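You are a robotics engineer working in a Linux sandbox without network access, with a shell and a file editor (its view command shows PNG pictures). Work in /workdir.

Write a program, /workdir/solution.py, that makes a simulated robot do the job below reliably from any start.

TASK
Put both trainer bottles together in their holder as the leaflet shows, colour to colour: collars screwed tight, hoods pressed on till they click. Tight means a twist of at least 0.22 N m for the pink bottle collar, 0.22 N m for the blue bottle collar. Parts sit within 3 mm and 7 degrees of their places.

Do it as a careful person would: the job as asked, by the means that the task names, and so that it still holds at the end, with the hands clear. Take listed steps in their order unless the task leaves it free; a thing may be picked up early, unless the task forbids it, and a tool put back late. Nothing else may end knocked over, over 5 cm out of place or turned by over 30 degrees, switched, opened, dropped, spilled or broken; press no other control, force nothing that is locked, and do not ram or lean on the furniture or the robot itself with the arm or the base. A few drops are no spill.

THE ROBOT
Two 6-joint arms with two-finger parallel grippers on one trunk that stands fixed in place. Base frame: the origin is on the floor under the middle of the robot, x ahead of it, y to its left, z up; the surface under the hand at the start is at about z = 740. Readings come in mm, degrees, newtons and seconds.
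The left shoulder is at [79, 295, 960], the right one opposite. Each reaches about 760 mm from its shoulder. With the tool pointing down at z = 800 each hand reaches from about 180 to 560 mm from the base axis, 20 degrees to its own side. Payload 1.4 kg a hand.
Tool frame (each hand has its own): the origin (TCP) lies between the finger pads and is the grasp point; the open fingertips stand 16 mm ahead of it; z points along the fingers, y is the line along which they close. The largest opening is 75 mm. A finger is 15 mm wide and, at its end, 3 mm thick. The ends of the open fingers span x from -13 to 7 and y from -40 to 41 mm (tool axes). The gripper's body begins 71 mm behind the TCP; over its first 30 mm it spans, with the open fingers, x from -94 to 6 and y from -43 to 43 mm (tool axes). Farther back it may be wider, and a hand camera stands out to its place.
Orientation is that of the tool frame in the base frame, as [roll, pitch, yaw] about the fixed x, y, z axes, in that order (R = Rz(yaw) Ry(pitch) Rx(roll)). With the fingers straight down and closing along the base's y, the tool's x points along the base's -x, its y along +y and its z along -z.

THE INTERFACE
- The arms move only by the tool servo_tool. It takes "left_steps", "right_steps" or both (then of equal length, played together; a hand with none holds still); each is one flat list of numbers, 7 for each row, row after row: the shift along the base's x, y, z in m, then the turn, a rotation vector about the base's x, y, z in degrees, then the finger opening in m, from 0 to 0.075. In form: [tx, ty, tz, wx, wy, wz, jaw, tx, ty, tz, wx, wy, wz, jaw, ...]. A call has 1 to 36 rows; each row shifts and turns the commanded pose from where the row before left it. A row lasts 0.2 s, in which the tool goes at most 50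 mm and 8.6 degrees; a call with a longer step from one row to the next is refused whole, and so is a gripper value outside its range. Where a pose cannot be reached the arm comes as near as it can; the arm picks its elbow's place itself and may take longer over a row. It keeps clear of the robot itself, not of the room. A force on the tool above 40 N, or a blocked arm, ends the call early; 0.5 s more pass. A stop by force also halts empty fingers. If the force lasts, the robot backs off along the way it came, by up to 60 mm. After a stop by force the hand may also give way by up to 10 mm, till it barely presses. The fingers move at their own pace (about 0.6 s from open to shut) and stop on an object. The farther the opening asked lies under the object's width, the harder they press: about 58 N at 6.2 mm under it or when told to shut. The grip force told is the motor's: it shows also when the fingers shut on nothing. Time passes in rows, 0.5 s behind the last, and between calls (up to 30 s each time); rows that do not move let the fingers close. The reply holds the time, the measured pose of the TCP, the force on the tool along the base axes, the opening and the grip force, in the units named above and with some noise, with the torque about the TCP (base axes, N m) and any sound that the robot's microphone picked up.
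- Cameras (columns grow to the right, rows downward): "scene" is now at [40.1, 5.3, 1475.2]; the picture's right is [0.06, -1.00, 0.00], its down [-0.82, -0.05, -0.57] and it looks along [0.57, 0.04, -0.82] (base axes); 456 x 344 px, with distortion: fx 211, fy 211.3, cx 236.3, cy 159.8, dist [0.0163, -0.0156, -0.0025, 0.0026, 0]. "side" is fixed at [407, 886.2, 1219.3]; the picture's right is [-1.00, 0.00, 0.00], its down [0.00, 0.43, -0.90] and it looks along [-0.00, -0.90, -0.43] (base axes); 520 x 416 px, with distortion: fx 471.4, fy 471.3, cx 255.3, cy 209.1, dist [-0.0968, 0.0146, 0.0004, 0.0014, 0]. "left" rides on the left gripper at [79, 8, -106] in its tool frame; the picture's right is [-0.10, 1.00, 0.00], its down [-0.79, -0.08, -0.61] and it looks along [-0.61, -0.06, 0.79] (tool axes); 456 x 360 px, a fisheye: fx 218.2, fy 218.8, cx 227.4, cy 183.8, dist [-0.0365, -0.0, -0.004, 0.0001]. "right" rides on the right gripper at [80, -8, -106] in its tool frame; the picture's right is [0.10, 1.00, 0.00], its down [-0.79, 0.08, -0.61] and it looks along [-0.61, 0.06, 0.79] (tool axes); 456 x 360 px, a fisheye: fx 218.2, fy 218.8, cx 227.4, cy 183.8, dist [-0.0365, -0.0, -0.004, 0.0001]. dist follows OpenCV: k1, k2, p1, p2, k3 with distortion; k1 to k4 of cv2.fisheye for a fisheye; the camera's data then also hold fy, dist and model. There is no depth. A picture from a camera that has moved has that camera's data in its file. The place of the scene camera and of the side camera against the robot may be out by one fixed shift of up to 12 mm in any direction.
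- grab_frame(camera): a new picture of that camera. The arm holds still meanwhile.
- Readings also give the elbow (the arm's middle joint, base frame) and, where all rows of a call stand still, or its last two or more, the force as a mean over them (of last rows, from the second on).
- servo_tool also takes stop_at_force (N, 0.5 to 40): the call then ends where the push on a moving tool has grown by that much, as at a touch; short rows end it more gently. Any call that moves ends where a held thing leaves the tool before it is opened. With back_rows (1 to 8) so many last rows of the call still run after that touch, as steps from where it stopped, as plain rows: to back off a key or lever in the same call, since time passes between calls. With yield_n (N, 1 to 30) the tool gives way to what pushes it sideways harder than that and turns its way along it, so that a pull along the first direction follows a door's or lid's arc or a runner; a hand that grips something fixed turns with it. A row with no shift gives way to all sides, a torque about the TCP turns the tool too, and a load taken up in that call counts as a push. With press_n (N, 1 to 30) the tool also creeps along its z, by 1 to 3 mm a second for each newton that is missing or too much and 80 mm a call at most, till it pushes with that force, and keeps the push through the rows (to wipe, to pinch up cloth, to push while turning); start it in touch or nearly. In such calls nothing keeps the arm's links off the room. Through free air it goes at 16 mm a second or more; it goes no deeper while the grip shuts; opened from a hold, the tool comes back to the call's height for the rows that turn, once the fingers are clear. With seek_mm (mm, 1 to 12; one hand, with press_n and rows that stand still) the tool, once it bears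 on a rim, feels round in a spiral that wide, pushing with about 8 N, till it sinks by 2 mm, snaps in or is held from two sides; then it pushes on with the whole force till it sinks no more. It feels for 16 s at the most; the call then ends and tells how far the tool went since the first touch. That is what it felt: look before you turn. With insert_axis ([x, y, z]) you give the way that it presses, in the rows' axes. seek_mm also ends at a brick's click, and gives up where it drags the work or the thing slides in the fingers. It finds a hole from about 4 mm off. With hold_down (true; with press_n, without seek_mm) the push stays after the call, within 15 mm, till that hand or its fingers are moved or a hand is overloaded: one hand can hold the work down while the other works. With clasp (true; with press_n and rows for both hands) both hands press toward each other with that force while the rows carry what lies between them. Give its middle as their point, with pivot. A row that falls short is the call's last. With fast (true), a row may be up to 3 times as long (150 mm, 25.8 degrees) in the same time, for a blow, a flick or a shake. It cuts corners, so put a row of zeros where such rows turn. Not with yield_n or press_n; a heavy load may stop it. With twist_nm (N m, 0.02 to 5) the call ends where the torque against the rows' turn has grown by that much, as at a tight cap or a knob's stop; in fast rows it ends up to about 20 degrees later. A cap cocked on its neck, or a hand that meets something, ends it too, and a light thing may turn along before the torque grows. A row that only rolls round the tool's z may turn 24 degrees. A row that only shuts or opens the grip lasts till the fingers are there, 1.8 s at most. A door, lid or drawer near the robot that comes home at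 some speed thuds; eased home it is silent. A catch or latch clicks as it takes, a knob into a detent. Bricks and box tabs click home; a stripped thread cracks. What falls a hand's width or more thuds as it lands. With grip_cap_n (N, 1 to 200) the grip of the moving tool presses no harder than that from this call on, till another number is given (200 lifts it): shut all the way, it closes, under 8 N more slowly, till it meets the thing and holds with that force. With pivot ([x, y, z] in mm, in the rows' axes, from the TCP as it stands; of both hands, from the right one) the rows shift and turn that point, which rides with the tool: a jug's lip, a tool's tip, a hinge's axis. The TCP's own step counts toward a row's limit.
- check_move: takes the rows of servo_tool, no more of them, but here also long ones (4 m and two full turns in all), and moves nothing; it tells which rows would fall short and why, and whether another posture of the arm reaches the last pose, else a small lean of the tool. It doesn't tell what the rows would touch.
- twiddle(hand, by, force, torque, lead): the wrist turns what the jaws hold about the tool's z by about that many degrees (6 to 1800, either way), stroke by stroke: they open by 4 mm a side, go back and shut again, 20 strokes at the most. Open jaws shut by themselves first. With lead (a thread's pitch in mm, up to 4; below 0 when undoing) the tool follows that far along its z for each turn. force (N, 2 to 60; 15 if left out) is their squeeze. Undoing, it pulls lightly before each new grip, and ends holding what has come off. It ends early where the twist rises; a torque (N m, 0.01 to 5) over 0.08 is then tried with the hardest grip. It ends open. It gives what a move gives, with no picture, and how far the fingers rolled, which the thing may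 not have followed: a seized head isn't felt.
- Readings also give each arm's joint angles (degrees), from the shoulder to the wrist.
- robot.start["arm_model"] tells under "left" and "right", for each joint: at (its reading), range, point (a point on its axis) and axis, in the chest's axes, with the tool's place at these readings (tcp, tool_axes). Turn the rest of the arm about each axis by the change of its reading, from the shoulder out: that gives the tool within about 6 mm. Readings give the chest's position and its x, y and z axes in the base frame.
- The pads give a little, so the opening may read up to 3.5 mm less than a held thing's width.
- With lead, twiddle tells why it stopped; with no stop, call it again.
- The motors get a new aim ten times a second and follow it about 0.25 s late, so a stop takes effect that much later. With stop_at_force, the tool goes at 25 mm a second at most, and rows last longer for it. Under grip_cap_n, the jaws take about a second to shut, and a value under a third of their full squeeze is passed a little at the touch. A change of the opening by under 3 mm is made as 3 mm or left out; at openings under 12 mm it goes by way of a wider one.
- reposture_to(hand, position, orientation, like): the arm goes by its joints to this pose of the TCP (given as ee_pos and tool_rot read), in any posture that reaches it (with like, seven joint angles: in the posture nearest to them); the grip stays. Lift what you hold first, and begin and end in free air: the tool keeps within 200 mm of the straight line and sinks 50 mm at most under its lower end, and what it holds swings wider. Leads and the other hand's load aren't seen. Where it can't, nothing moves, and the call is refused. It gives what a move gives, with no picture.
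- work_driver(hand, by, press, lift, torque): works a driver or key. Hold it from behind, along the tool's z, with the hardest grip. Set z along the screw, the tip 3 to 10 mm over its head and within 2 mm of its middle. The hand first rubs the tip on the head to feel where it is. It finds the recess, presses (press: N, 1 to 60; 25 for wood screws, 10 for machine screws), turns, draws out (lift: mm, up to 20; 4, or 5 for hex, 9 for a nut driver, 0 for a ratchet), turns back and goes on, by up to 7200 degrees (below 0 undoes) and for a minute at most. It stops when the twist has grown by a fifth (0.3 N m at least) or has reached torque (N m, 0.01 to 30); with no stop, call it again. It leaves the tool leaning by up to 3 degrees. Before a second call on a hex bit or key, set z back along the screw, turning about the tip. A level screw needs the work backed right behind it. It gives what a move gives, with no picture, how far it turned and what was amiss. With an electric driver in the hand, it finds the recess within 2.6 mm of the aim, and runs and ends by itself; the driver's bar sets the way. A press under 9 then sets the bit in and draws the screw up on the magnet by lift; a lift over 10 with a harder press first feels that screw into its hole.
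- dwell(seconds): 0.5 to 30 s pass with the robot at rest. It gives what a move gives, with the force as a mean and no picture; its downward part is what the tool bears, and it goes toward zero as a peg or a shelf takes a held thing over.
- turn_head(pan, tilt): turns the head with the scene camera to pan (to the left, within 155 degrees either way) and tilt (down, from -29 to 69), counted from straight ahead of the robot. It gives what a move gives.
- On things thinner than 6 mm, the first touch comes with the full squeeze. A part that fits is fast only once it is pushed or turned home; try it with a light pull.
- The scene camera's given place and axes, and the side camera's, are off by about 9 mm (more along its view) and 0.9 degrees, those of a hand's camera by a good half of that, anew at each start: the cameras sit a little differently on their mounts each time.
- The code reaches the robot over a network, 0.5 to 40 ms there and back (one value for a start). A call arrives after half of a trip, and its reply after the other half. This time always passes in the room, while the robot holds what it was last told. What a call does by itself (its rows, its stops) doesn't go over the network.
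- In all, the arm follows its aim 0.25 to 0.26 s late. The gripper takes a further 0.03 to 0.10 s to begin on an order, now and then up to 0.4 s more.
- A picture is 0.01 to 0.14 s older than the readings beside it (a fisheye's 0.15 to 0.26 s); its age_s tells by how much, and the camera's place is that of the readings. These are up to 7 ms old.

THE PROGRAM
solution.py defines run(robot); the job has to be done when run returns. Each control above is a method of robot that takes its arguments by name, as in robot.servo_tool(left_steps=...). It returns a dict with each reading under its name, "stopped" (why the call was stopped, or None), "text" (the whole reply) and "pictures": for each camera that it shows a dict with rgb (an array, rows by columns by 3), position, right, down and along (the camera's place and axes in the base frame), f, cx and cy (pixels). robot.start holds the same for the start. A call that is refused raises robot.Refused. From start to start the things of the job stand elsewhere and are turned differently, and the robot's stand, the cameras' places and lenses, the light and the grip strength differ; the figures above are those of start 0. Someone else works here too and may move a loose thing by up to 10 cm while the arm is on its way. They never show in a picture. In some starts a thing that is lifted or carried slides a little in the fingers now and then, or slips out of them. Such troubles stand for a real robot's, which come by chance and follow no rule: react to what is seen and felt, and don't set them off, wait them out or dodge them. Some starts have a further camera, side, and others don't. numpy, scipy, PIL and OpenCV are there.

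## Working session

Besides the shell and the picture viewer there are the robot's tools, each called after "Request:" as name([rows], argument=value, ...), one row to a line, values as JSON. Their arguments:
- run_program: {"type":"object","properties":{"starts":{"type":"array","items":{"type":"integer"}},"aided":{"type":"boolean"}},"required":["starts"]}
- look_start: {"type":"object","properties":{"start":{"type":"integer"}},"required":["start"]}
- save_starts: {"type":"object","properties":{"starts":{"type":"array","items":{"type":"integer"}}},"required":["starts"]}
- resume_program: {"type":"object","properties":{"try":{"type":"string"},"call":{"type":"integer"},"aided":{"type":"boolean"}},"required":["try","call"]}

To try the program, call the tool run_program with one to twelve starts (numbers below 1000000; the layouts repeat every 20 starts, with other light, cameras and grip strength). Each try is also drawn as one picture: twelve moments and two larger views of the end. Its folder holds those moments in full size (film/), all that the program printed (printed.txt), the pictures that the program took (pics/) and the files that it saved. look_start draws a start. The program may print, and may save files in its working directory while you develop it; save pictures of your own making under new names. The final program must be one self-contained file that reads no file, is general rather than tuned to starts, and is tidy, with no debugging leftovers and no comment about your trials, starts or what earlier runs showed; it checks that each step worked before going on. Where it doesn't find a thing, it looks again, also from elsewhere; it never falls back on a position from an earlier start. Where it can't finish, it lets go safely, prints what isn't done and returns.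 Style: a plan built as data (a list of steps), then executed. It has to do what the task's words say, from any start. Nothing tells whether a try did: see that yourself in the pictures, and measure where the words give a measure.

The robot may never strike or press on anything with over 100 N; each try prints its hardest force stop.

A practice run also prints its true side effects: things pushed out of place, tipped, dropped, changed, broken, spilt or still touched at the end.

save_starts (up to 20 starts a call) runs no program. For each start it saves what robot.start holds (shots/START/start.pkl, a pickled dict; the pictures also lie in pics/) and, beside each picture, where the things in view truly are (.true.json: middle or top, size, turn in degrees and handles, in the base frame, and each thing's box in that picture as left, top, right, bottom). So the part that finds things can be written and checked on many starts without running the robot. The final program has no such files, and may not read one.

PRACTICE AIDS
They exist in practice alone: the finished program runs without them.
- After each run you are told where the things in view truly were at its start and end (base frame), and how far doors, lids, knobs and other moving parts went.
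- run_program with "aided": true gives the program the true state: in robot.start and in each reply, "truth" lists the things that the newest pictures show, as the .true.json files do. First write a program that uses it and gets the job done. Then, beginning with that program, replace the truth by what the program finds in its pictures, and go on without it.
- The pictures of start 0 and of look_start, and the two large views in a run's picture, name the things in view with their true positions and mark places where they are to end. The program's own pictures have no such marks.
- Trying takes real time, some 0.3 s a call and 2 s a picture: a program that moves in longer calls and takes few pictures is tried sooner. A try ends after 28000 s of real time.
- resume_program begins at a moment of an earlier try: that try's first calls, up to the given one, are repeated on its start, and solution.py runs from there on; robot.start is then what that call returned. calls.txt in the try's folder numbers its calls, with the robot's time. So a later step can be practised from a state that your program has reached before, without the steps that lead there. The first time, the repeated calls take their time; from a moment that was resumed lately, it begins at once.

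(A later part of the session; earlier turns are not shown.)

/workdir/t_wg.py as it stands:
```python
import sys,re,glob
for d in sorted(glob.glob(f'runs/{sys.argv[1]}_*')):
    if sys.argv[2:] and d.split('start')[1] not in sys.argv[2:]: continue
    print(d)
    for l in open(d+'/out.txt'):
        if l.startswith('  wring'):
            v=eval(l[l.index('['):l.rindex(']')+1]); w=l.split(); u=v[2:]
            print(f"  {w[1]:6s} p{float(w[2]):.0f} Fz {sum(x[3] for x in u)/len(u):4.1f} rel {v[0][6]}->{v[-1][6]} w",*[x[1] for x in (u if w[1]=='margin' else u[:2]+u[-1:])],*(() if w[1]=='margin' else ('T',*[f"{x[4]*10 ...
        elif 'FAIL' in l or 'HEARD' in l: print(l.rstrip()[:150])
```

Request:
run_program(starts=[84,85,86,87,88,89,90,91,92,93,94,95], aided=true)

```text
start 84: the program ran to its end; ended at 624 s after 475 calls; force stops 0; side effects: none; picture: runs/021_start84/film.png
truly, at the start (base frame, mm): twin bottle holder middle [300.0, 43.0, 754.0], turned 2.0 degrees; pink trainer bottle middle [414.0, 301.0, 800.0], turned -83.0 degrees; pink handle ring middle [387.0, 419.0, 777.0], turned -83.0 degrees; vent straw middle [303.0, 452.0, 793.0], turned -83.0 degrees; wide teat middle [333.0, 339.0, 764.0], turned -83.0 degrees; blue trainer bottle middle [418.0, -167.0, 800.0], turned -89.0 degrees; blue handle ring middle [407.0, -287.0, 777.0], turned -89.0 degrees; vent straw middle [328.0, -331.0, 793.0], turned -89.0 degrees; wide teat middle [342.0, -215.0, 764.0], turned -89.0 degrees; pink bottle collar middle [280.0, 282.0, 756.0], turned -83.0 degrees; pink teat hood middle [265.0, 384.0, 766.0], turned -83.0 degrees; blue bottle collar middle [282.0, -166.0, 756.0], turned -89.0 degrees; blue teat hood middle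 [282.0, -269.0, 766.0], turned -89.0 degrees; cream bottle tray middle [351.0, -243.0, 773.0], turned -89.0 degrees; white bottle tray middle [338.0, 368.0, 773.0], turned -83.0 degrees; trainer bottle leaflet middle [611.0, 55.0, 873.0], turned -84.0 degrees
truly, at the end (base frame, mm): twin bottle holder middle [305.0, 33.0, 754.0], turned 6.0 degrees; pink trainer bottle middle [240.0, 25.0, 804.0], turned -28.0 degrees; pink handle ring middle [240.0, 25.0, 812.0], turned -115.0 degrees; vent straw middle [240.0, 25.0, 823.0], turned -111.0 degrees; wide teat middle [240.0, 25.0, 881.0], turned -107.0 degrees; blue trainer bottle middle [369.0, 39.0, 804.0], turned -59.0 degrees; blue handle ring middle [407.0, -287.0, 777.0], turned -89.0 degrees; vent straw middle [328.0, -331.0, 793.0], turned -89.0 degrees; wide teat middle [342.0, -215.0, 764.0], turned -89.0 degrees; pink bottle collar middle [240.0, 25.0, 857.0], turned 113.0 degrees; pink teat hood middle [265.0, 384.0, 766.0], turned -83.0 degrees; blue bottle collar middle [282.0, -166.0, 756.0], turned -89.0 degrees; blue teat hood middle [282.0, -269.0, 766.0], turned -89.0 degrees; white bottle tray middle [338.0, 368.0, 773.0], turned -83.0 degrees; cream bottle tray middle [351.0, -243.0, 773.0], turned -89.0 degrees
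fit pink teat: the pink teat has left the hand
tighten pink collar: the pink collar does not get tight
tighten pink collar: the pink bottle is not where it was
tighten pink collar: the pink collar does not get tight
left 1 t 624.3 calls 475

start 85: the program ran to its end; ended at 614 s after 498 calls; force stops 0; side effects: none; picture: runs/021_start85/film.png
truly, at the start (base frame, mm): twin bottle holder middle [485.0, -96.0, 754.0], turned -64.0 degrees; pink trainer bottle middle [557.0, 105.0, 800.0], turned -91.0 degrees; pink handle ring middle [547.0, 225.0, 777.0], turned -91.0 degrees; vent straw middle [468.0, 270.0, 793.0], turned -91.0 degrees; wide teat middle [482.0, 154.0, 764.0], turned -91.0 degrees; blue trainer bottle middle [558.0, -295.0, 800.0], turned -90.0 degrees; blue handle ring middle [545.0, -415.0, 777.0], turned -90.0 degrees; vent straw middle [465.0, -458.0, 793.0], turned -90.0 degrees; wide teat middle [482.0, -342.0, 764.0], turned -90.0 degrees; pink bottle collar middle [421.0, 105.0, 756.0], turned -91.0 degrees; pink teat hood middle [422.0, 208.0, 766.0], turned -91.0 degrees; blue bottle collar middle [422.0, -292.0, 756.0], turned -90.0 degrees; blue teat hood middle [420.0, -395.0, 766.0], turned -90.0 degrees; cream bottle tray middle [490.0, -370.0, 773.0], turned -90.0 degrees; white bottle tray middle [491.0, 182.0, 773.0], turned -91.0 degrees
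truly, at the end (base frame, mm): twin bottle holder middle [481.0, -106.0, 754.0], turned -62.0 degrees; pink trainer bottle middle [450.0, -49.0, 804.0], turned 21.0 degrees; pink handle ring middle [450.0, -49.0, 812.0], turned 76.0 degrees; vent straw middle [450.0, -49.0, 824.0], turned 13.0 degrees; wide teat middle [450.0, -49.0, 881.0], turned 23.0 degrees; blue trainer bottle middle [512.0, -163.0, 804.0], turned -72.0 degrees; blue handle ring middle [545.0, -415.0, 777.0], turned -90.0 degrees; vent straw middle [465.0, -458.0, 793.0], turned -90.0 degrees; wide teat middle [482.0, -342.0, 764.0], turned -90.0 degrees; pink bottle collar middle [450.0, -49.0, 857.0], turned -43.0 degrees; pink teat hood middle [421.0, 208.0, 766.0], turned -91.0 degrees; blue bottle collar middle [422.0, -292.0, 756.0], turned -90.0 degrees; blue teat hood middle [420.0, -395.0, 766.0], turned -90.0 degrees; cream bottle tray middle [490.0, -370.0, 773.0], turned -90.0 degrees; white bottle tray middle [490.0, 182.0, 773.0], turned -91.0 degrees
tighten pink collar: the pink collar does not get tight
tighten pink collar: the pink collar does not get tight
tighten pink collar: the pink collar does not get tight
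left 1 t 613.6 calls 498

start 86: the program ran to its end; ended at 666 s after 526 calls; force stops 0; side effects: none; picture: runs/021_start86/film.png
truly, at the start (base frame, mm): twin bottle holder middle [431.0, 52.0, 754.0], turned -174.0 degrees; pink trainer bottle middle [502.0, 166.0, 796.0], turned -120.0 degrees; pink handle ring middle [507.0, 361.0, 777.0], turned -96.0 degrees; vent straw middle [431.0, 411.0, 793.0], turned -96.0 degrees; wide teat middle [437.0, 294.0, 764.0], turned -96.0 degrees; blue trainer bottle middle [570.0, -49.0, 796.0], turned 9.0 degrees; blue handle ring middle [512.0, -275.0, 777.0], turned -83.0 degrees; vent straw middle [437.0, -328.0, 793.0], turned -83.0 degrees; wide teat middle [440.0, -211.0, 764.0], turned -83.0 degrees; pink bottle collar middle [373.0, 250.0, 756.0], turned -96.0 degrees; pink teat hood middle [381.0, 353.0, 766.0], turned -96.0 degrees; blue bottle collar middle [374.0, -169.0, 756.0], turned -83.0 degrees; blue teat hood middle [385.0, -271.0, 766.0], turned -83.0 degrees; white bottle tray middle [448.0, 321.0, 773.0], turned -96.0 degrees; cream bottle tray middle [451.0, -238.0, 773.0], turned -83.0 degrees; trainer bottle leaflet middle [718.0, 103.0, 873.0], turned -90.0 degrees
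truly, at the end (base frame, mm): twin bottle holder middle [433.0, 48.0, 754.0], turned -176.0 degrees; pink trainer bottle middle [498.0, 52.0, 804.0], turned -59.0 degrees; pink handle ring middle [498.0, 52.0, 812.0], turned -100.0 degrees; vent straw middle [498.0, 52.0, 823.0], turned -75.0 degrees; wide teat middle [498.0, 53.0, 881.0], turned -76.0 degrees; blue trainer bottle middle [368.0, 44.0, 804.0], turned 38.0 degrees; blue handle ring middle [512.0, -275.0, 777.0], turned -83.0 degrees; vent straw middle [437.0, -328.0, 793.0], turned -83.0 degrees; wide teat middle [440.0, -211.0, 764.0], turned -83.0 degrees; pink bottle collar middle [498.0, 52.0, 857.0], turned -162.0 degrees; pink teat hood middle [381.0, 353.0, 766.0], turned -95.0 degrees; blue bottle collar middle [374.0, -169.0, 756.0], turned -83.0 degrees; blue teat hood middle [385.0, -271.0, 766.0], turned -83.0 degrees; white bottle tray middle [448.0, 321.0, 773.0], turned -95.0 degrees; cream bottle tray middle [451.0, -238.0, 773.0], turned -83.0 degrees
left 0 t 666.4 calls 526

start 87: the program ran to its end; ended at 701 s after 532 calls; force stops 0; side effects: blue trainer is still touched; blue collar is still touched; picture: runs/021_start87/film.png
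truly, at the start (base frame, mm): twin bottle holder middle [320.0, 25.0, 754.0], turned 151.0 degrees; pink trainer bottle middle [513.0, 332.0, 796.0], turned 28.0 degrees; pink handle ring middle [395.0, 385.0, 777.0], turned -90.0 degrees; vent straw middle [315.0, 428.0, 793.0], turned -90.0 degrees; wide teat middle [332.0, 312.0, 764.0], turned -90.0 degrees; blue trainer bottle middle [418.0, -175.0, 800.0], turned -176.0 degrees; blue handle ring middle [403.0, -281.0, 777.0], turned -84.0 degrees; vent straw middle [328.0, -332.0, 793.0], turned -84.0 degrees; wide teat middle [333.0, -215.0, 764.0], turned -84.0 degrees; pink bottle collar middle [272.0, 262.0, 756.0], turned -90.0 degrees; pink teat hood middle [270.0, 365.0, 766.0], turned -90.0 degrees; blue bottle collar middle [269.0, -171.0, 756.0], turned -84.0 degrees; blue teat hood middle [277.0, -274.0, 766.0], turned -84.0 degrees; cream bottle tray middle [344.0, -242.0, 773.0], turned -84.0 degrees; white bottle tray middle [340.0, 340.0, 773.0], turned -90.0 degrees; trainer bottle leaflet middle [611.0, 37.0, 873.0], turned -98.0 degrees
truly, at the end (base frame, mm): twin bottle holder middle [317.0, -2.0, 754.0], turned 163.0 degrees; pink trainer bottle middle [379.0, -20.0, 804.0], turned -4.0 degrees; pink handle ring middle [395.0, 385.0, 777.0], turned -90.0 degrees; vent straw middle [315.0, 428.0, 793.0], turned -90.0 degrees; wide teat middle [332.0, 312.0, 764.0], turned -90.0 degrees; blue trainer bottle middle [254.0, 16.0, 804.0], turned 137.0 degrees; blue handle ring middle [253.0, 16.0, 812.0], turned -118.0 degrees; vent straw middle [254.0, 16.0, 823.0], turned -109.0 degrees; wide teat middle [253.0, 16.0, 881.0], turned -142.0 degrees; pink bottle collar middle [272.0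, 262.0, 756.0], turned -90.0 degrees; pink teat hood middle [270.0, 365.0, 766.0], turned -90.0 degrees; blue bottle collar middle [254.0, 16.0, 857.0], turned 45.0 degrees; blue teat hood middle [277.0, -273.0, 766.0], turned -84.0 degrees; cream bottle tray middle [344.0, -242.0, 773.0], turned -84.0 degrees; white bottle tray middle [340.0, 340.0, 773.0], turned -90.0 degrees; trainer bottle leaflet middle [611.0, 37.0, 873.0], turned -98.0 degrees
tighten blue collar: the blue collar does not get tight
tighten blue collar: the blue collar does not get tight
late
left 1 t 701.1 calls 532

start 88: the program ran to its end; ended at 617 s after 508 calls; force stops 0; side effects: none; picture: runs/021_start88/film.png
truly, at the start (base frame, mm): twin bottle holder middle [449.0, -36.0, 754.0], turned 158.0 degrees; pink trainer bottle middle [499.0, 177.0, 800.0], turned -103.0 degrees; pink handle ring middle [512.0, 297.0, 777.0], turned -103.0 degrees; vent straw middle [444.0, 356.0, 793.0], turned -103.0 degrees; wide teat middle [435.0, 239.0, 764.0], turned -103.0 degrees; blue trainer bottle middle [516.0, -228.0, 800.0], turned -91.0 degrees; blue handle ring middle [501.0, -348.0, 777.0], turned -91.0 degrees; vent straw middle [421.0, -391.0, 793.0], turned -91.0 degrees; wide teat middle [439.0, -275.0, 764.0], turned -91.0 degrees; pink bottle collar middle [366.0, 203.0, 756.0], turned -103.0 degrees; pink teat hood middle [386.0, 304.0, 766.0], turned -103.0 degrees; blue bottle collar middle [380.0, -224.0, 756.0], turned -91.0 degrees; blue teat hood middle [377.0, -327.0, 766.0], turned -91.0 degrees; cream bottle tray middle [447.0, -303.0, 773.0], turned -91.0 degrees; white bottle tray middle [449.0, 265.0, 773.0], turned -103.0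 degrees; trainer bottle leaflet middle [720.0, -19.0, 873.0], turned -85.0 degrees
truly, at the end (base frame, mm): twin bottle holder middle [443.0, -51.0, 754.0], turned 165.0 degrees; pink trainer bottle middle [506.0, -68.0, 804.0], turned -121.0 degrees; pink handle ring middle [512.0, 297.0, 777.0], turned -103.0 degrees; vent straw middle [444.0, 356.0, 793.0], turned -103.0 degrees; wide teat middle [435.0, 239.0, 764.0], turned -103.0 degrees; blue trainer bottle middle [381.0, -34.0, 804.0], turned 34.0 degrees; blue handle ring middle [380.0, -35.0, 812.0], turned 60.0 degrees; vent straw middle [380.0, -34.0, 823.0], turned 51.0 degrees; wide teat middle [381.0, -35.0, 881.0], turned 44.0 degrees; pink bottle collar middle [366.0, 203.0, 756.0], turned -103.0 degrees; pink teat hood middle [386.0, 304.0, 766.0], turned -103.0 degrees; blue bottle collar middle [381.0, -34.0, 857.0], turned -156.0 degrees; blue teat hood middle [376.0, -327.0, 766.0], turned -91.0 degrees; cream bottle tray middle [446.0, -303.0, 773.0], turned -91.0 degrees; white bottle tray middle [449.0, 265.0, 773.0], turned -103.0 degrees
left 0 t 617.1 calls 508

start 89: the program ran to its end; ended at 688 s after 551 calls; force stops 0; side effects: none; picture: runs/021_start89/film.png
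truly, at the start (base frame, mm): twin bottle holder middle [488.0, 124.0, 754.0], turned 38.0 degrees; pink trainer bottle middle [568.0, 323.0, 800.0], turned -88.0 degrees; pink handle ring middle [550.0, 442.0, 777.0], turned -88.0 degrees; vent straw middle [469.0, 482.0, 793.0], turned -88.0 degrees; wide teat middle [490.0, 367.0, 764.0], turned -88.0 degrees; blue trainer bottle middle [557.0, -121.0, 800.0], turned -90.0 degrees; blue handle ring middle [545.0, -241.0, 777.0], turned -90.0 degrees; vent straw middle [465.0, -285.0, 793.0], turned -90.0 degrees; wide teat middle [481.0, -168.0, 764.0], turned -90.0 degrees; pink bottle collar middle [433.0, 314.0, 756.0], turned -88.0 degrees; pink teat hood middle [426.0, 417.0, 766.0], turned -88.0 degrees; blue bottle collar middle [421.0, -119.0, 756.0], turned -90.0 degrees; blue teat hood middle [420.0, -222.0, 766.0], turned -90.0 degrees; white bottle tray middle [497.0, 395.0, 773.0], turned -88.0 degrees; cream bottle tray middle [490.0, -196.0, 773.0], turned -90.0 degrees
truly, at the end (base frame, mm): twin bottle holder middle [485.0, 106.0, 754.0], turned 33.0 degrees; pink trainer bottle middle [431.0, 72.0, 804.0], turned -122.0 degrees; pink handle ring middle [550.0, 442.0, 777.0], turned -88.0 degrees; vent straw middle [469.0, 482.0, 793.0], turned -88.0 degrees; wide teat middle [490.0, 367.0, 764.0], turned -88.0 degrees; blue trainer bottle middle [540.0, 141.0, 804.0], turned -2.0 degrees; blue handle ring middle [540.0, 142.0, 812.0], turned 108.0 degrees; vent straw middle [540.0, 141.0, 823.0], turned 41.0 degrees; wide teat middle [540.0, 141.0, 881.0], turned 0.0 degrees; pink bottle collar middle [433.0, 314.0, 756.0], turned -88.0 degrees; pink teat hood middle [426.0, 417.0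, 766.0], turned -88.0 degrees; blue bottle collar middle [540.0, 141.0, 857.0], turned -126.0 degrees; blue teat hood middle [420.0, -222.0, 766.0], turned -90.0 degrees; white bottle tray middle [497.0, 395.0, 773.0], turned -88.0 degrees; cream bottle tray middle [490.0, -197.0, 773.0], turned -90.0 degrees
tighten blue collar: the blue collar does not get tight
tighten blue collar: the blue collar does not get tight
tighten blue collar: the blue collar does not get tight
left 1 t 688.0 calls 551

start 90: the program ran to its end; ended at 660 s after 538 calls; force stops 0; side effects: none; picture: runs/021_start90/film.png
truly, at the start (base frame, mm): twin bottle holder middle [394.0, 50.0, 754.0], turned -94.0 degrees; pink trainer bottle middle [452.0, 265.0, 800.0], turned -97.0 degrees; pink handle ring middle [453.0, 386.0, 777.0], turned -97.0 degrees; vent straw middle [379.0, 438.0, 793.0], turned -97.0 degrees; wide teat middle [382.0, 320.0, 764.0], turned -97.0 degrees; blue trainer bottle middle [504.0, -40.0, 796.0], turned 10.0 degrees; blue handle ring middle [446.0, -275.0, 777.0], turned -91.0 degrees; vent straw middle [365.0, -316.0, 793.0], turned -91.0 degrees; wide teat middle [384.0, -201.0, 764.0], turned -91.0 degrees; pink bottle collar middle [317.0, 278.0, 756.0], turned -97.0 degrees; pink teat hood middle [327.0, 380.0, 766.0], turned -97.0 degrees; blue bottle collar middle [325.0, -150.0, 756.0], turned -91.0 degrees; blue teat hood middle [321.0, -253.0, 766.0], turned -91.0 degrees; white bottle tray middle [393.0, 347.0, 773.0], turned -97.0 degrees; cream bottle tray middle [392.0, -229.0, 773.0], turned -91.0 degrees; trainer bottle leaflet middle [678.0, 25.0, 873.0], turned -85.0 degrees
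truly, at the end (base frame, mm): twin bottle holder middle [394.0, 38.0, 754.0], turned -94.0 degrees; pink trainer bottle middle [399.0, 103.0, 804.0], turned -123.0 degrees; pink handle ring middle [399.0, 102.0, 812.0], turned 80.0 degrees; vent straw middle [398.0, 103.0, 823.0], turned -152.0 degrees; wide teat middle [399.0, 102.0, 881.0], turned -150.0 degrees; blue trainer bottle middle [389.0, -27.0, 804.0], turned 26.0 degrees; blue handle ring middle [446.0, -275.0, 777.0], turned -91.0 degrees; vent straw middle [365.0, -316.0, 793.0], turned -91.0 degrees; wide teat middle [384.0, -201.0, 764.0], turned -91.0 degrees; pink bottle collar middle [399.0, 103.0, 857.0], turned -3.0 degrees; pink teat hood middle [327.0, 380.0, 766.0], turned -97.0 degrees; blue bottle collar middle [325.0, -150.0, 756.0], turned -91.0 degrees; blue teat hood middle [321.0, -253.0, 766.0], turned -91.0 degrees; white bottle tray middle [393.0, 347.0, 773.0], turned -97.0 degrees; cream bottle tray middle [392.0, -229.0, 773.0], turned -91.0 degrees
left 0 t 659.7 calls 538

start 91: the program ran to its end; ended at 702 s after 568 calls; force stops 0; side effects: pink trainer is still touched; pink collar is still touched; picture: runs/021_start91/film.png
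truly, at the start (base frame, mm): twin bottle holder middle [387.0, -67.0, 754.0], turned 42.0 degrees; pink trainer bottle middle [517.0, 113.0, 796.0], turned 165.0 degrees; pink handle ring middle [454.0, 305.0, 777.0], turned -89.0 degrees; vent straw middle [373.0, 346.0, 793.0], turned -89.0 degrees; wide teat middle [393.0, 231.0, 764.0], turned -89.0 degrees; blue trainer bottle middle [529.0, -233.0, 796.0], turned 167.0 degrees; blue handle ring middle [445.0, -365.0, 777.0], turned -90.0 degrees; vent straw middle [365.0, -408.0, 793.0], turned -90.0 degrees; wide teat middle [382.0, -292.0, 764.0], turned -90.0 degrees; pink bottle collar middle [334.0, 179.0, 756.0], turned -89.0 degrees; pink teat hood middle [330.0, 282.0, 766.0], turned -89.0 degrees; blue bottle collar middle [322.0, -242.0, 756.0], turned -90.0 degrees; blue teat hood middle [320.0, -345.0, 766.0], turned -90.0 degrees; cream bottle tray middle [390.0, -320.0, 773.0], turned -90.0 degrees; white bottle tray middle [400.0, 259.0, 773.0], turned -89.0 degrees; trainer bottle leaflet middle [681.0, -28.0, 873.0], turned -89.0 degrees
truly, at the end (base frame, mm): twin bottle holder middle [377.0, -54.0, 754.0], turned 35.0 degrees; pink trainer bottle middle [322.0, -90.0, 802.0], turned 22.0 degrees; pink handle ring middle [323.0, -90.0, 810.0], turned 113.0 degrees; vent straw middle [322.0, -90.0, 820.0], turned 91.0 degrees; wide teat middle [321.0, -88.0, 878.0], turned 86.0 degrees; blue trainer bottle middle [430.0, -17.0, 804.0], turned -174.0 degrees; blue handle ring middle [445.0, -365.0, 777.0], turned -90.0 degrees; vent straw middle [365.0, -408.0, 793.0], turned -90.0 degrees; wide teat middle [382.0, -292.0, 764.0], turned -90.0 degrees; pink bottle collar middle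 [322.0, -89.0, 854.0], turned -46.0 degrees; pink teat hood middle [330.0, 282.0, 766.0], turned -88.0 degrees; blue bottle collar middle [322.0, -242.0, 756.0], turned -90.0 degrees; blue teat hood middle [320.0, -345.0, 766.0], turned -90.0 degrees; cream bottle tray middle [390.0, -320.0, 773.0], turned -90.0 degrees; trainer bottle leaflet middle [681.0, -28.0, 873.0], turned -89.0 degrees; white bottle tray middle [401.0, 259.0, 773.0], turned -88.0 degrees
tighten pink collar: the pink collar does not get tight
late
left 1 t 702.0 calls 568

start 92: the program ran to its end; ended at 665 s after 527 calls; force stops 0; side effects: none; picture: runs/021_start92/film.png
truly, at the start (base frame, mm): twin bottle holder middle [451.0, 78.0, 754.0], turned 160.0 degrees; pink trainer bottle middle [523.0, 278.0, 800.0], turned -96.0 degrees; pink handle ring middle [523.0, 398.0, 777.0], turned -96.0 degrees; vent straw middle [448.0, 450.0, 793.0], turned -96.0 degrees; wide teat middle [452.0, 333.0, 764.0], turned -96.0 degrees; blue trainer bottle middle [510.0, -65.0, 796.0], turned -137.0 degrees; blue handle ring middle [496.0, -296.0, 777.0], turned -99.0 degrees; vent straw middle [410.0, -326.0, 793.0], turned -99.0 degrees; wide teat middle [445.0, -215.0, 764.0], turned -99.0 degrees; pink bottle collar middle [387.0, 289.0, 756.0], turned -96.0 degrees; pink teat hood middle [397.0, 392.0, 766.0], turned -96.0 degrees; blue bottle collar middle [394.0, -156.0, 756.0], turned -99.0 degrees; blue teat hood middle [376.0, -257.0, 766.0], turned -99.0 degrees; white bottle tray middle [463.0, 360.0, 773.0], turned -96.0 degrees; cream bottle tray middle [449.0, -243.0, 773.0], turned -99.0 degrees; dome cover middle [475.0, -405.0, 580.0], turned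 -90.0 degrees
truly, at the end (base frame, mm): twin bottle holder middle [450.0, 74.0, 754.0], turned 158.0 degrees; pink trainer bottle middle [510.0, 51.0, 804.0], turned -16.0 degrees; pink handle ring middle [511.0, 51.0, 812.0], turned -98.0 degrees; vent straw middle [511.0, 50.0, 824.0], turned -41.0 degrees; wide teat middle [511.0, 51.0, 881.0], turned 4.0 degrees; blue trainer bottle middle [389.0, 98.0, 804.0], turned -118.0 degrees; blue handle ring middle [496.0, -296.0, 777.0], turned -99.0 degrees; vent straw middle [410.0, -326.0, 793.0], turned -99.0 degrees; wide teat middle [445.0, -215.0, 764.0], turned -99.0 degrees; pink bottle collar middle [510.0, 51.0, 857.0], turned -147.0 degrees; pink teat hood middle [396.0, 392.0, 766.0], turned -96.0 degrees; blue bottle collar middle [394.0, -156.0, 756.0], turned -99.0 degrees; blue teat hood middle [376.0, -257.0, 766.0], turned -99.0 degrees; white bottle tray middle [463.0, 360.0, 773.0], turned -96.0 degrees; cream bottle tray middle [449.0, -243.0, 773.0], turned -99.0 degrees; dome cover middle [475.0, -405.0, 580.0], turned -90.0 degrees
fit pink teat: the pink teat has left the hand
tighten pink collar: the pink collar does not get tight
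tighten pink collar: the pink collar does not get tight
tighten pink collar: the pink collar does not get tight
left 1 t 665.3 calls 527

start 93: the program ran to its end; ended at 494 s after 390 calls; force stops 0; side effects: none; picture: runs/021_start93/film.png
truly, at the start (base frame, mm): twin bottle holder middle [350.0, 109.0, 754.0], turned 169.0 degrees; pink trainer bottle middle [427.0, 229.0, 796.0], turned 8.0 degrees; pink handle ring middle [406.0, 470.0, 777.0], turned -84.0 degrees; vent straw middle [321.0, 504.0, 793.0], turned -84.0 degrees; wide teat middle [351.0, 390.0, 764.0], turned -84.0 degrees; blue trainer bottle middle [481.0, -3.0, 796.0], turned 179.0 degrees; blue handle ring middle [391.0, -216.0, 777.0], turned -91.0 degrees; vent straw middle [311.0, -258.0, 793.0], turned -91.0 degrees; wide teat middle [329.0, -142.0, 764.0], turned -91.0 degrees; pink bottle collar middle [298.0, 334.0, 756.0], turned -84.0 degrees; pink teat hood middle [284.0, 436.0, 766.0], turned -84.0 degrees; blue bottle collar middle [270.0, -91.0, 756.0], turned -91.0 degrees; blue teat hood middle [267.0, -194.0, 766.0], turned -91.0 degrees; white bottle tray middle [356.0, 419.0, 773.0], turned -84.0 degrees; cream bottle tray middle [337.0, -170.0, 773.0], turned -91.0 degrees; trainer bottle leaflet middle [626.0, 110.0, 873.0], turned -91.0 degrees
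truly, at the end (base frame, mm): twin bottle holder middle [350.0, 107.0, 754.0], turned 170.0 degrees; pink trainer bottle middle [414.0, 95.0, 804.0], turned -10.0 degrees; pink handle ring middle [406.0, 470.0, 777.0], turned -84.0 degrees; vent straw middle [321.0, 504.0, 793.0], turned -84.0 degrees; wide teat middle [351.0, 390.0, 764.0], turned -84.0 degrees; blue trainer bottle middle [286.0, 119.0, 804.0], turned -48.0 degrees; blue handle ring middle [286.0, 120.0, 812.0], turned 96.0 degrees; vent straw middle [286.0, 119.0, 824.0], turned 25.0 degrees; wide teat middle [286.0, 120.0, 881.0], turned 44.0 degrees; pink bottle collar middle [298.0, 334.0, 756.0], turned -84.0 degrees; pink teat hood middle [284.0, 436.0, 766.0], turned -84.0 degrees; blue bottle collar middle [286.0, 119.0, 858.0], turned -24.0 degrees; blue teat hood middle [267.0, -195.0, 766.0], turned -91.0 degrees; white bottle tray middle [356.0, 419.0, 773.0], turned -84.0 degrees; cream bottle tray middle [338.0, -171.0, 773.0], turned -91.0 degrees
left 0 t 494.1 calls 390

start 94: the program ran to its end; ended at 606 s after 466 calls; force stops 0; side effects: none; picture: runs/021_start94/film.png
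truly, at the start (base frame, mm): twin bottle holder middle [368.0, 11.0, 754.0], turned 17.0 degrees; pink trainer bottle middle [506.0, 191.0, 796.0], turned -143.0 degrees; pink handle ring middle [395.0, 285.0, 777.0], turned -90.0 degrees; vent straw middle [315.0, 328.0, 793.0], turned -90.0 degrees; wide teat middle [332.0, 212.0, 764.0], turned -90.0 degrees; blue trainer bottle middle [417.0, -224.0, 800.0], turned -88.0 degrees; blue handle ring middle [408.0, -344.0, 777.0], turned -88.0 degrees; vent straw middle [329.0, -390.0, 793.0], turned -88.0 degrees; wide teat middle [342.0, -274.0, 764.0], turned -88.0 degrees; pink bottle collar middle [272.0, 162.0, 756.0], turned -90.0 degrees; pink teat hood middle [270.0, 265.0, 766.0], turned -90.0 degrees; blue bottle collar middle [281.0, -226.0, 756.0], turned -88.0 degrees; blue teat hood middle [282.0, -329.0, 766.0], turned -88.0 degrees; cream bottle tray middle [351.0, -301.0, 773.0], turned -88.0 degrees; white bottle tray middle [340.0, 240.0, 773.0], turned -90.0 degrees; trainer bottle leaflet middle [627.0, -79.0, 873.0], turned -89.0 degrees
truly, at the end (base frame, mm): twin bottle holder middle [372.0, 10.0, 754.0], turned 17.0 degrees; pink trainer bottle middle [310.0, -8.0, 804.0], turned -180.0 degrees; pink handle ring middle [395.0, 285.0, 777.0], turned -90.0 degrees; vent straw middle [315.0, 328.0, 793.0], turned -90.0 degrees; wide teat middle [332.0, 212.0, 764.0], turned -90.0 degrees; blue trainer bottle middle [421.0, 14.0, 811.0], turned 150.0 degrees; blue handle ring middle [418.0, 11.0, 818.0], turned -112.0 degrees; vent straw middle [416.0, 8.0, 828.0], turned -161.0 degrees; wide teat middle [398.0, -11.0, 880.0], turned 151.0 degrees; pink bottle collar middle [272.0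, 162.0, 756.0], turned -90.0 degrees; pink teat hood middle [270.0, 265.0, 766.0], turned -90.0 degrees; blue bottle collar middle [405.0, -3.0, 858.0], turned 60.0 degrees; blue teat hood middle [282.0, -329.0, 766.0], turned -88.0 degrees; cream bottle tray middle [352.0, -301.0, 773.0], turned -88.0 degrees; white bottle tray middle [340.0, 240.0, 773.0], turned -90.0 degrees
tighten blue collar: the right arm did not get through: None
tighten blue collar: the handles of the blue ring don't show
tighten blue collar: the handles of the blue ring don't show
left 1 t 606.1 calls 466

start 95: the program ran to its end; ended at 591 s after 473 calls; force stops 0; side effects: none; picture: runs/021_start95/film.png
truly, at the start (base frame, mm): twin bottle holder middle [403.0, 0.0, 754.0], turned -176.0 degrees; pink trainer bottle middle [473.0, 211.0, 800.0], turned -89.0 degrees; pink handle ring middle [457.0, 331.0, 777.0], turned -89.0 degrees; vent straw middle [376.0, 372.0, 793.0], turned -89.0 degrees; wide teat middle [396.0, 256.0, 764.0], turned -89.0 degrees; blue trainer bottle middle [456.0, -204.0, 800.0], turned -83.0 degrees; blue handle ring middle [458.0, -324.0, 777.0], turned -83.0 degrees; vent straw middle [384.0, -377.0, 793.0], turned -83.0 degrees; wide teat middle [386.0, -260.0, 764.0], turned -83.0 degrees; pink bottle collar middle [337.0, 205.0, 756.0], turned -89.0 degrees; pink teat hood middle [332.0, 308.0, 766.0], turned -89.0 degrees; blue bottle collar middle [321.0, -217.0, 756.0], turned -83.0 degrees; blue teat hood middle [332.0, -320.0, 766.0], turned -83.0 degrees; cream bottle tray middle [398.0, -286.0, 773.0], turned -83.0 degrees; white bottle tray middle [403.0, 284.0, 773.0], turned -89.0 degrees; trainer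 bottle leaflet middle [669.0, 0.0, 873.0], turned -93.0 degrees
truly, at the end (base frame, mm): twin bottle holder middle [313.0, -32.0, 754.0], turned -178.0 degrees; pink trainer bottle middle [377.0, -30.0, 804.0], turned -122.0 degrees; pink handle ring middle [457.0, 331.0, 777.0], turned -89.0 degrees; vent straw middle [376.0, 372.0, 793.0], turned -89.0 degrees; wide teat middle [396.0, 256.0, 764.0], turned -89.0 degrees; blue trainer bottle middle [248.0, -34.0, 804.0], turned 42.0 degrees; blue handle ring middle [248.0, -34.0, 812.0], turned 112.0 degrees; vent straw middle [248.0, -34.0, 823.0], turned 92.0 degrees; wide teat middle [248.0, -34.0, 881.0], turned 72.0 degrees; pink bottle collar middle [337.0, 205.0, 756.0], turned -89.0 degrees; pink teat hood middle [332.0, 308.0, 766.0], turned -89.0 degrees; blue bottle collar middle [248.0, -34.0, 857.0], turned 13.0 degrees; blue teat hood middle [331.0, -320.0, 766.0], turned -83.0 degrees; white bottle tray middle [403.0, 284.0, 773.0], turned -89.0 degrees; cream bottle tray middle [398.0, -286.0, 773.0], turned -83.0 degrees
fit pink bottle: the pink well is not where it was
tighten blue collar: the blue collar does not get tight
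tighten blue collar: the blue collar does not get tight
tighten blue collar: the left arm did not get through: out of reach
left 1 t 590.5 calls 473
```

```bash
cd /workdir; python3 t_wg.py 021 | cut -c1-260
```

```text
runs/021_start84
  FAIL fit pink teat the pink teat has left the hand
  std    p15 Fz 17.2 rel 140->140 w 50.9 51.6 51.6 T (F, T)
  std    p21 Fz 16.0 rel 140->140 w 51.1 51.6 51.6 T (F, T)
  std    p27 Fz 22.9 rel 141->141 w 51.8 51.6 51.6 T (F, T)
  FAIL tighten pink collar the pink collar does not get tight
  FAIL tighten pink collar the pink bottle is not where it was
  std    p15 Fz 15.7 rel 141->141 w 51.6 52.1 52.1 T (F, T)
  std    p21 Fz 15.8 rel 141->142 w 51.6 51.8 51.8 T (F, T)
  std    p27 Fz 20.2 rel 142->142 w 51.8 51.6 51.6 T (F, T)
  FAIL tighten pink collar the pink collar does not get tight
runs/021_start85
  std    p15 Fz 12.4 rel 296->295 w 52.7 52.7 52.7 T (F, T)
  std    p21 Fz 18.6 rel 296->295 w 52.9 52.2 52.2 T (F, T)
  std    p27 Fz 21.4 rel 295->296 w 52.7 52.4 52.4 T (F, T)
  FAIL tighten pink collar the pink collar does not get tight
  std    p15 Fz 12.1 rel 295->295 w 51.8 52.2 52.2 T (F, T)
  std    p21 Fz 17.3 rel 295->296 w 52.2 52.2 52.2 T (F, T)
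  std    p27 Fz 20.1 rel 295->295 w 52.2 52.0 52.0 T (F, T)
  FAIL tighten pink collar the pink collar does not get tight
  std    p15 Fz 13.8 rel 295->296 w 51.8 52.2 52.2 T (F, T)
  std    p21 Fz 15.6 rel 295->295 w 51.8 52.0 52.0 T (F, T)
  std    p27 Fz 22.1 rel 295->295 w 51.5 51.8 51.8 T (F, T)
  FAIL tighten pink collar the pink collar does not get tight
runs/021_start86
  std    p15 Fz 13.5 rel 342->323 w 52.5 50.7 50.7 T 8/-1 7/7 5/4 9/9 6/5 7/8 6/2 (F, F)
  std    p15 Fz 13.7 rel 323->305 w 53.4 50.7 50.7 T 4/-1 5/5 1/5 12/1 11/9 10/11 7/4 (F, F)
  std    p15 Fz 13.7 rel 305->287 w 52.5 51.0 51.0 T 6/8 15/6 8/8 8/10 10/9 7/5 9/4 (F, F)
  std    p15 Fz 10.2 rel 286->286 w 53.1 52.8 52.8 T (F, T)
  std    p21 Fz 18.5 rel 287->267 w 53.1 51.0 50.7 T 6/2 11/11 5/2 6/1 10/3 10/6 10/6 (F, F)
  std    p21 Fz 19.2 rel 267->256 w 53.4 51.0 50.7 T 6/5 8/9 10/11 18/14 25/20 44/32 69/59 (T, F)
  undo   p21 Fz 19.7 rel 256->265 w 52.8 50.7 50.7 T -5/0 -6/-4 -10/-6 -9/-5 -10/-8 -9/-7 -5/-2 -12/-11 -5/-2 -5/-8 ()
  redo   p21 Fz 18.3 rel 266->256 w 53.4 51.0 50.7 T 5/10 13/10 12/4 13/6 67/56 (T, F)
  margin p8 Fz  6.9 rel 256->257 w 52.5 52.5 52.5 52.2 52.2 ()
  margin p15 Fz 12.2 rel 257->258 w 52.5 52.5 52.2 52.2 51.9 ()
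  margin p24 Fz 19.7 rel 257->258 w 52.2 51.3 50.1 49.5 51.6 ()
runs/021_start87
  std    p15 Fz 13.4 rel 268->269 w 52.2 52.8 52.8 T (F, T)
  std    p21 Fz 18.6 rel 269->269 w 51.8 52.2 52.2 T (F, T)
  std    p27 Fz 19.6 rel 268->269 w 50.9 50.6 50.6 T (F, T)
  FAIL tighten blue collar the blue collar does not get tight
  std    p15 Fz  9.6 rel 269->269 w 52.2 52.8 52.8 T (F, T)
  std    p21 Fz 17.1 rel 269->269 w 52.2 51.2 51.8 T 27/18 (F, T)
  std    p27 Fz 18.4 rel 269->268 w 49.0 49.3 49.3 T (F, T)
  FAIL tighten blue collar the blue collar does not get tight
  std    p15 Fz 10.4 rel 269->269 w 52.2 52.8 52.8 T (F, T)
  std    p21 Fz 17.4 rel 269->269 w 52.8 52.8 52.8 T (F, T)
runs/021_start88
  std    p15 Fz 10.9 rel 247->228 w 51.0 49.3 49.3 T 11/7 15/6 13/4 12/5 12/6 15/10 11/-2 (F, F)
  std    p15 Fz 11.6 rel 227->208 w 51.5 49.6 49.6 T 14/4 10/7 13/4 13/11 12/2 12/6 10/5 (F, F)
  std    p15 Fz  8.9 rel 209->209 w 52.1 51.8 51.8 T (F, T)
  std    p21 Fz 15.2 rel 210->190 w 51.8 49.3 49.3 T 10/6 12/12 10/6 12/10 13/5 8/-3 8/5 (F, F)
  std    p21 Fz 16.3 rel 190->172 w 51.8 49.6 49.6 T 7/5 3/-0 12/7 6/5 16/11 11/13 10/8 (F, F)
  std    p21 Fz 17.2 rel 172->169 w 51.8 49.6 49.6 T 7/8 34/28 47/42 (T, F)
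  undo   p21 Fz 13.6 rel 169->177 w 52.1 51.8 49.8 T 7/5 -11/-1 -2/0 -2/0 -4/-2 1/6 -7/2 -10/0 -3/-4 -10/-8 ()
  redo   p21 Fz 14.0 rel 177->169 w 52.1 49.8 49.8 T 10/-0 7/13 9/6 48/42 (T, F)
  margin p8 Fz  6.3 rel 168->168 w 51.5 51.2 51.0 50.7 50.4 ()
  margin p15 Fz 10.3 rel 168->169 w 49.0 48.7 48.2 47.9 47.6 ()
  margin p24 Fz 16.1 rel 170->171 w 47.6 46.8 45.4 44.5 45.6 ()
runs/021_start89
  std    p15 Fz 11.4 rel 236->236 w 52.3 52.3 52.3 T (F, T)
  std    p21 Fz 17.1 rel 236->236 w 51.9 51.9 51.9 T (F, T)
  std    p27 Fz 22.6 rel 236->236 w 51.9 51.5 51.5 T (F, T)
  FAIL tighten blue collar the blue collar does not get tight
  std    p15 Fz 11.2 rel 236->236 w 53.0 53.0 53.0 T (F, T)
  std    p21 Fz 19.0 rel 236->236 w 52.6 53.0 53.0 T (F, T)
  std    p27 Fz 23.4 rel 236->236 w 52.6 53.0 53.0 T (F, T)
  FAIL tighten blue collar the blue collar does not get tight
  std    p15 Fz 10.6 rel 236->236 w 52.6 53.0 53.0 T (F, T)
  std    p21 Fz 16.4 rel 236->235 w 53.4 53.0 53.0 T (F, T)
  std    p27 Fz 21.1 rel 235->236 w 52.6 52.3 52.3 T (F, T)
  FAIL tighten blue collar the blue collar does not get tight
runs/021_start90
  std    p15 Fz 12.4 rel 167->167 w 52.5 52.8 52.8 T (F, T)
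  std    p21 Fz 18.7 rel 168->167 w 53.1 52.1 52.5 T 31/23 (F, T)
  std    p27 Fz 21.2 rel 167->150 w 52.1 49.5 49.2 T 8/7 10/8 3/-1 8/-3 5/3 9/7 8/4 (F, F)
  std    p27 Fz 20.8 rel 150->132 w 52.1 49.2 48.8 T 17/13 2/4 12/12 12/17 11/13 6/1 11/6 (F, F)
  std    p27 Fz 19.3 rel 132->119 w 51.8 49.2 49.2 T 9/-1 16/7 7/2 10/-1 11/12 28/24 27/24 31/31 44/32 (F, F)
  std    p27 Fz 22.0 rel 119->119 w 51.8 48.8 48.8 T 54/47 (T, F)
  undo   p27 Fz 20.9 rel 119->128 w 51.5 48.8 48.8 T -10/-11 -8/-5 -9/-4 -3/-3 -8/2 -9/-0 -7/-3 -13/-3 -6/1 -10/-5 ()
  redo   p27 Fz 21.5 rel 127->119 w 51.2 48.8 48.8 T 4/-3 12/4 14/15 14/7 57/52 (T, F)
  margin p8 Fz  6.4 rel 120->120 w 51.8 51.5 51.5 51.5 51.2 ()
  margin p15 Fz 13.5 rel 119->119 w 51.8 51.5 48.8 49.2 50.8 ()
  margin p24 Fz 21.0 rel 119->120 w 51.5 50.5 48.8 50.8 51.2 ()
runs/021_start91
  std    p15 Fz 13.5 rel 26->26 w 51.7 50.8 51.7 T 24/29 (F, T)
  std    p21 Fz 14.5 rel 26->26 w 51.1 50.8 50.8 T (F, T)
  std    p27 Fz 21.6 rel 27->26 w 51.1 50.4 51.1 T 31/34 (F, T)
  FAIL tighten pink collar the pink collar does not get tight
  std    p15 Fz 12.3 rel 27->8 w 52.4 50.0 50.0 T 12/10 9/5 4/1 7/2 6/4 7/2 4/3 (F, F)
  std    p15 Fz 12.2 rel 8->349 w 52.6 50.2 50.2 T 9/7 7/2 13/11 10/12 7/7 2/3 10/6 (F, F)
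  std    p15 Fz  7.9 rel 350->350 w 52.9 52.7 52.7 T (F, T)
  std    p21 Fz 13.3 rel 350->332 w 53.3 50.2 50.4 T 6/3 7/1 10/-1 7/6 7/6 7/4 11/9 (F, F)
  std    p21 Fz 15.1 rel 332->313 w 52.7 50.4 50.6 T 3/3 6/5 1/4 6/9 10/14 4/3 9/5 (F, F)
  std    p21 Fz 14.3 rel 313->295 w 53.3 50.4 50.6 T 12/7 8/3 17/9 7/8 11/3 13/5 15/11 (F, F)
  std    p21 Fz 12.6 rel 295->296 w 53.3 52.7 52.7 T (F, T)
  std    p27 Fz 18.3 rel 296->291 w 53.3 50.6 50.6 T 9/7 19/14 45/32 44/39 61/51 (T, F)
runs/021_start92
  FAIL fit pink teat the pink teat has left the hand
  std    p15 Fz 11.8 rel 231->230 w 52.1 52.5 52.5 T (F, T)
  std    p21 Fz 18.8 rel 230->230 w 52.5 52.1 52.1 T (F, T)
  std    p27 Fz 22.6 rel 230->230 w 52.5 52.5 52.5 T (F, T)
  FAIL tighten pink collar the pink collar does not get tight
  std    p15 Fz 13.4 rel 231->231 w 52.1 52.8 52.8 T (F, T)
  std    p21 Fz 19.1 rel 231->230 w 52.8 52.8 52.8 T (F, T)
  std    p27 Fz 22.5 rel 230->229 w 53.1 51.8 52.8 T 28/25 (F, T)
  FAIL tighten pink collar the pink collar does not get tight
  std    p15 Fz 12.8 rel 230->230 w 52.5 52.5 52.5 T (F, T)
  std    p21 Fz 18.1 rel 230->229 w 53.1 51.8 52.8 T 31/34 (F, T)
  std    p27 Fz 23.1 rel 229->229 w 52.8 52.5 52.5 T (F, T)
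  FAIL tighten pink collar the pink collar does not get tight
runs/021_start93
  std    p15 Fz 11.8 rel 23->24 w 52.2 50.6 50.6 T 52/45 (T, F)
  undo   p15 Fz 13.7 rel 23->34 w 52.2 50.6 50.6 T -4/-4 -11/-3 -9/-5 -6/0 -9/-11 -5/-2 -9/-5 -6/3 -8/-7 -11/-7 ()
  redo   p15 Fz 14.2 rel 34->23 w 52.2 50.6 50.6 T 11/4 13/8 11/10 27/27 34/40 44/39 53/48 (T, F)
  margin p8 Fz  8.2 rel 24->24 w 52.2 51.5 50.6 52.4 52.7 ()
  margin p15 Fz 13.8 rel 23->24 w 52.4 51.5 50.8 52.7 52.7 ()
  margin p24 Fz 18.6 rel 24->24 w 52.2 51.5 50.6 52.7 52.7 ()
runs/021_start94
  std    p15 Fz 10.3 rel 266->267 w 52.8 52.1 52.1 T (F, T)
  std    p21 Fz 16.2 rel 267->266 w 52.5 52.2 52.2 T (F, T)
  std    p27 Fz 21.0 rel 267->267 w 51.6 50.9 47.9 T 9/1 12/11 19/11 6/-3 8/-2 18/14 23/11 37/33 (F, F)
  std    p27 Fz 14.7 rel 267->268 w 48.7 47.9 9.3 T 40/32 36/28 27/21 45/37 43/26 -4/6 5/-1 35/34 17/13 17/9 25/20 32/37 25/19 (F, F)
  FAIL tighten blue collar the right arm did not get through: None
  FAIL tighten blue collar the handles of the blue ring don't show
  FAIL tighten blue collar the handles of the blue ring don't show
runs/021_start95
  FAIL fit pink bottle the pink well is not where it was
  std    p15 Fz 10.8 rel 327->326 w 52.1 52.4 52.4 T (F, T)
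  std    p21 Fz 16.4 rel 327->327 w 52.4 52.7 52.7 T (F, T)
  std    p27 Fz 19.5 rel 328->328 w 52.7 52.7 52.7 T (F, T)
  FAIL tighten blue collar the blue collar does not get tight
  std    p15 Fz 13.2 rel 329->329 w 53.3 52.7 52.7 T (F, T)
  std    p21 Fz 16.7 rel 330->330 w 53.0 52.7 52.7 T (F, T)
  std    p27 Fz 20.4 rel 330->330 w 53.3 53.0 53.0 T (F, T)
  FAIL tighten blue collar the blue collar does not get tight
  FAIL tighten blue collar the left arm did not get through: out of reach
```

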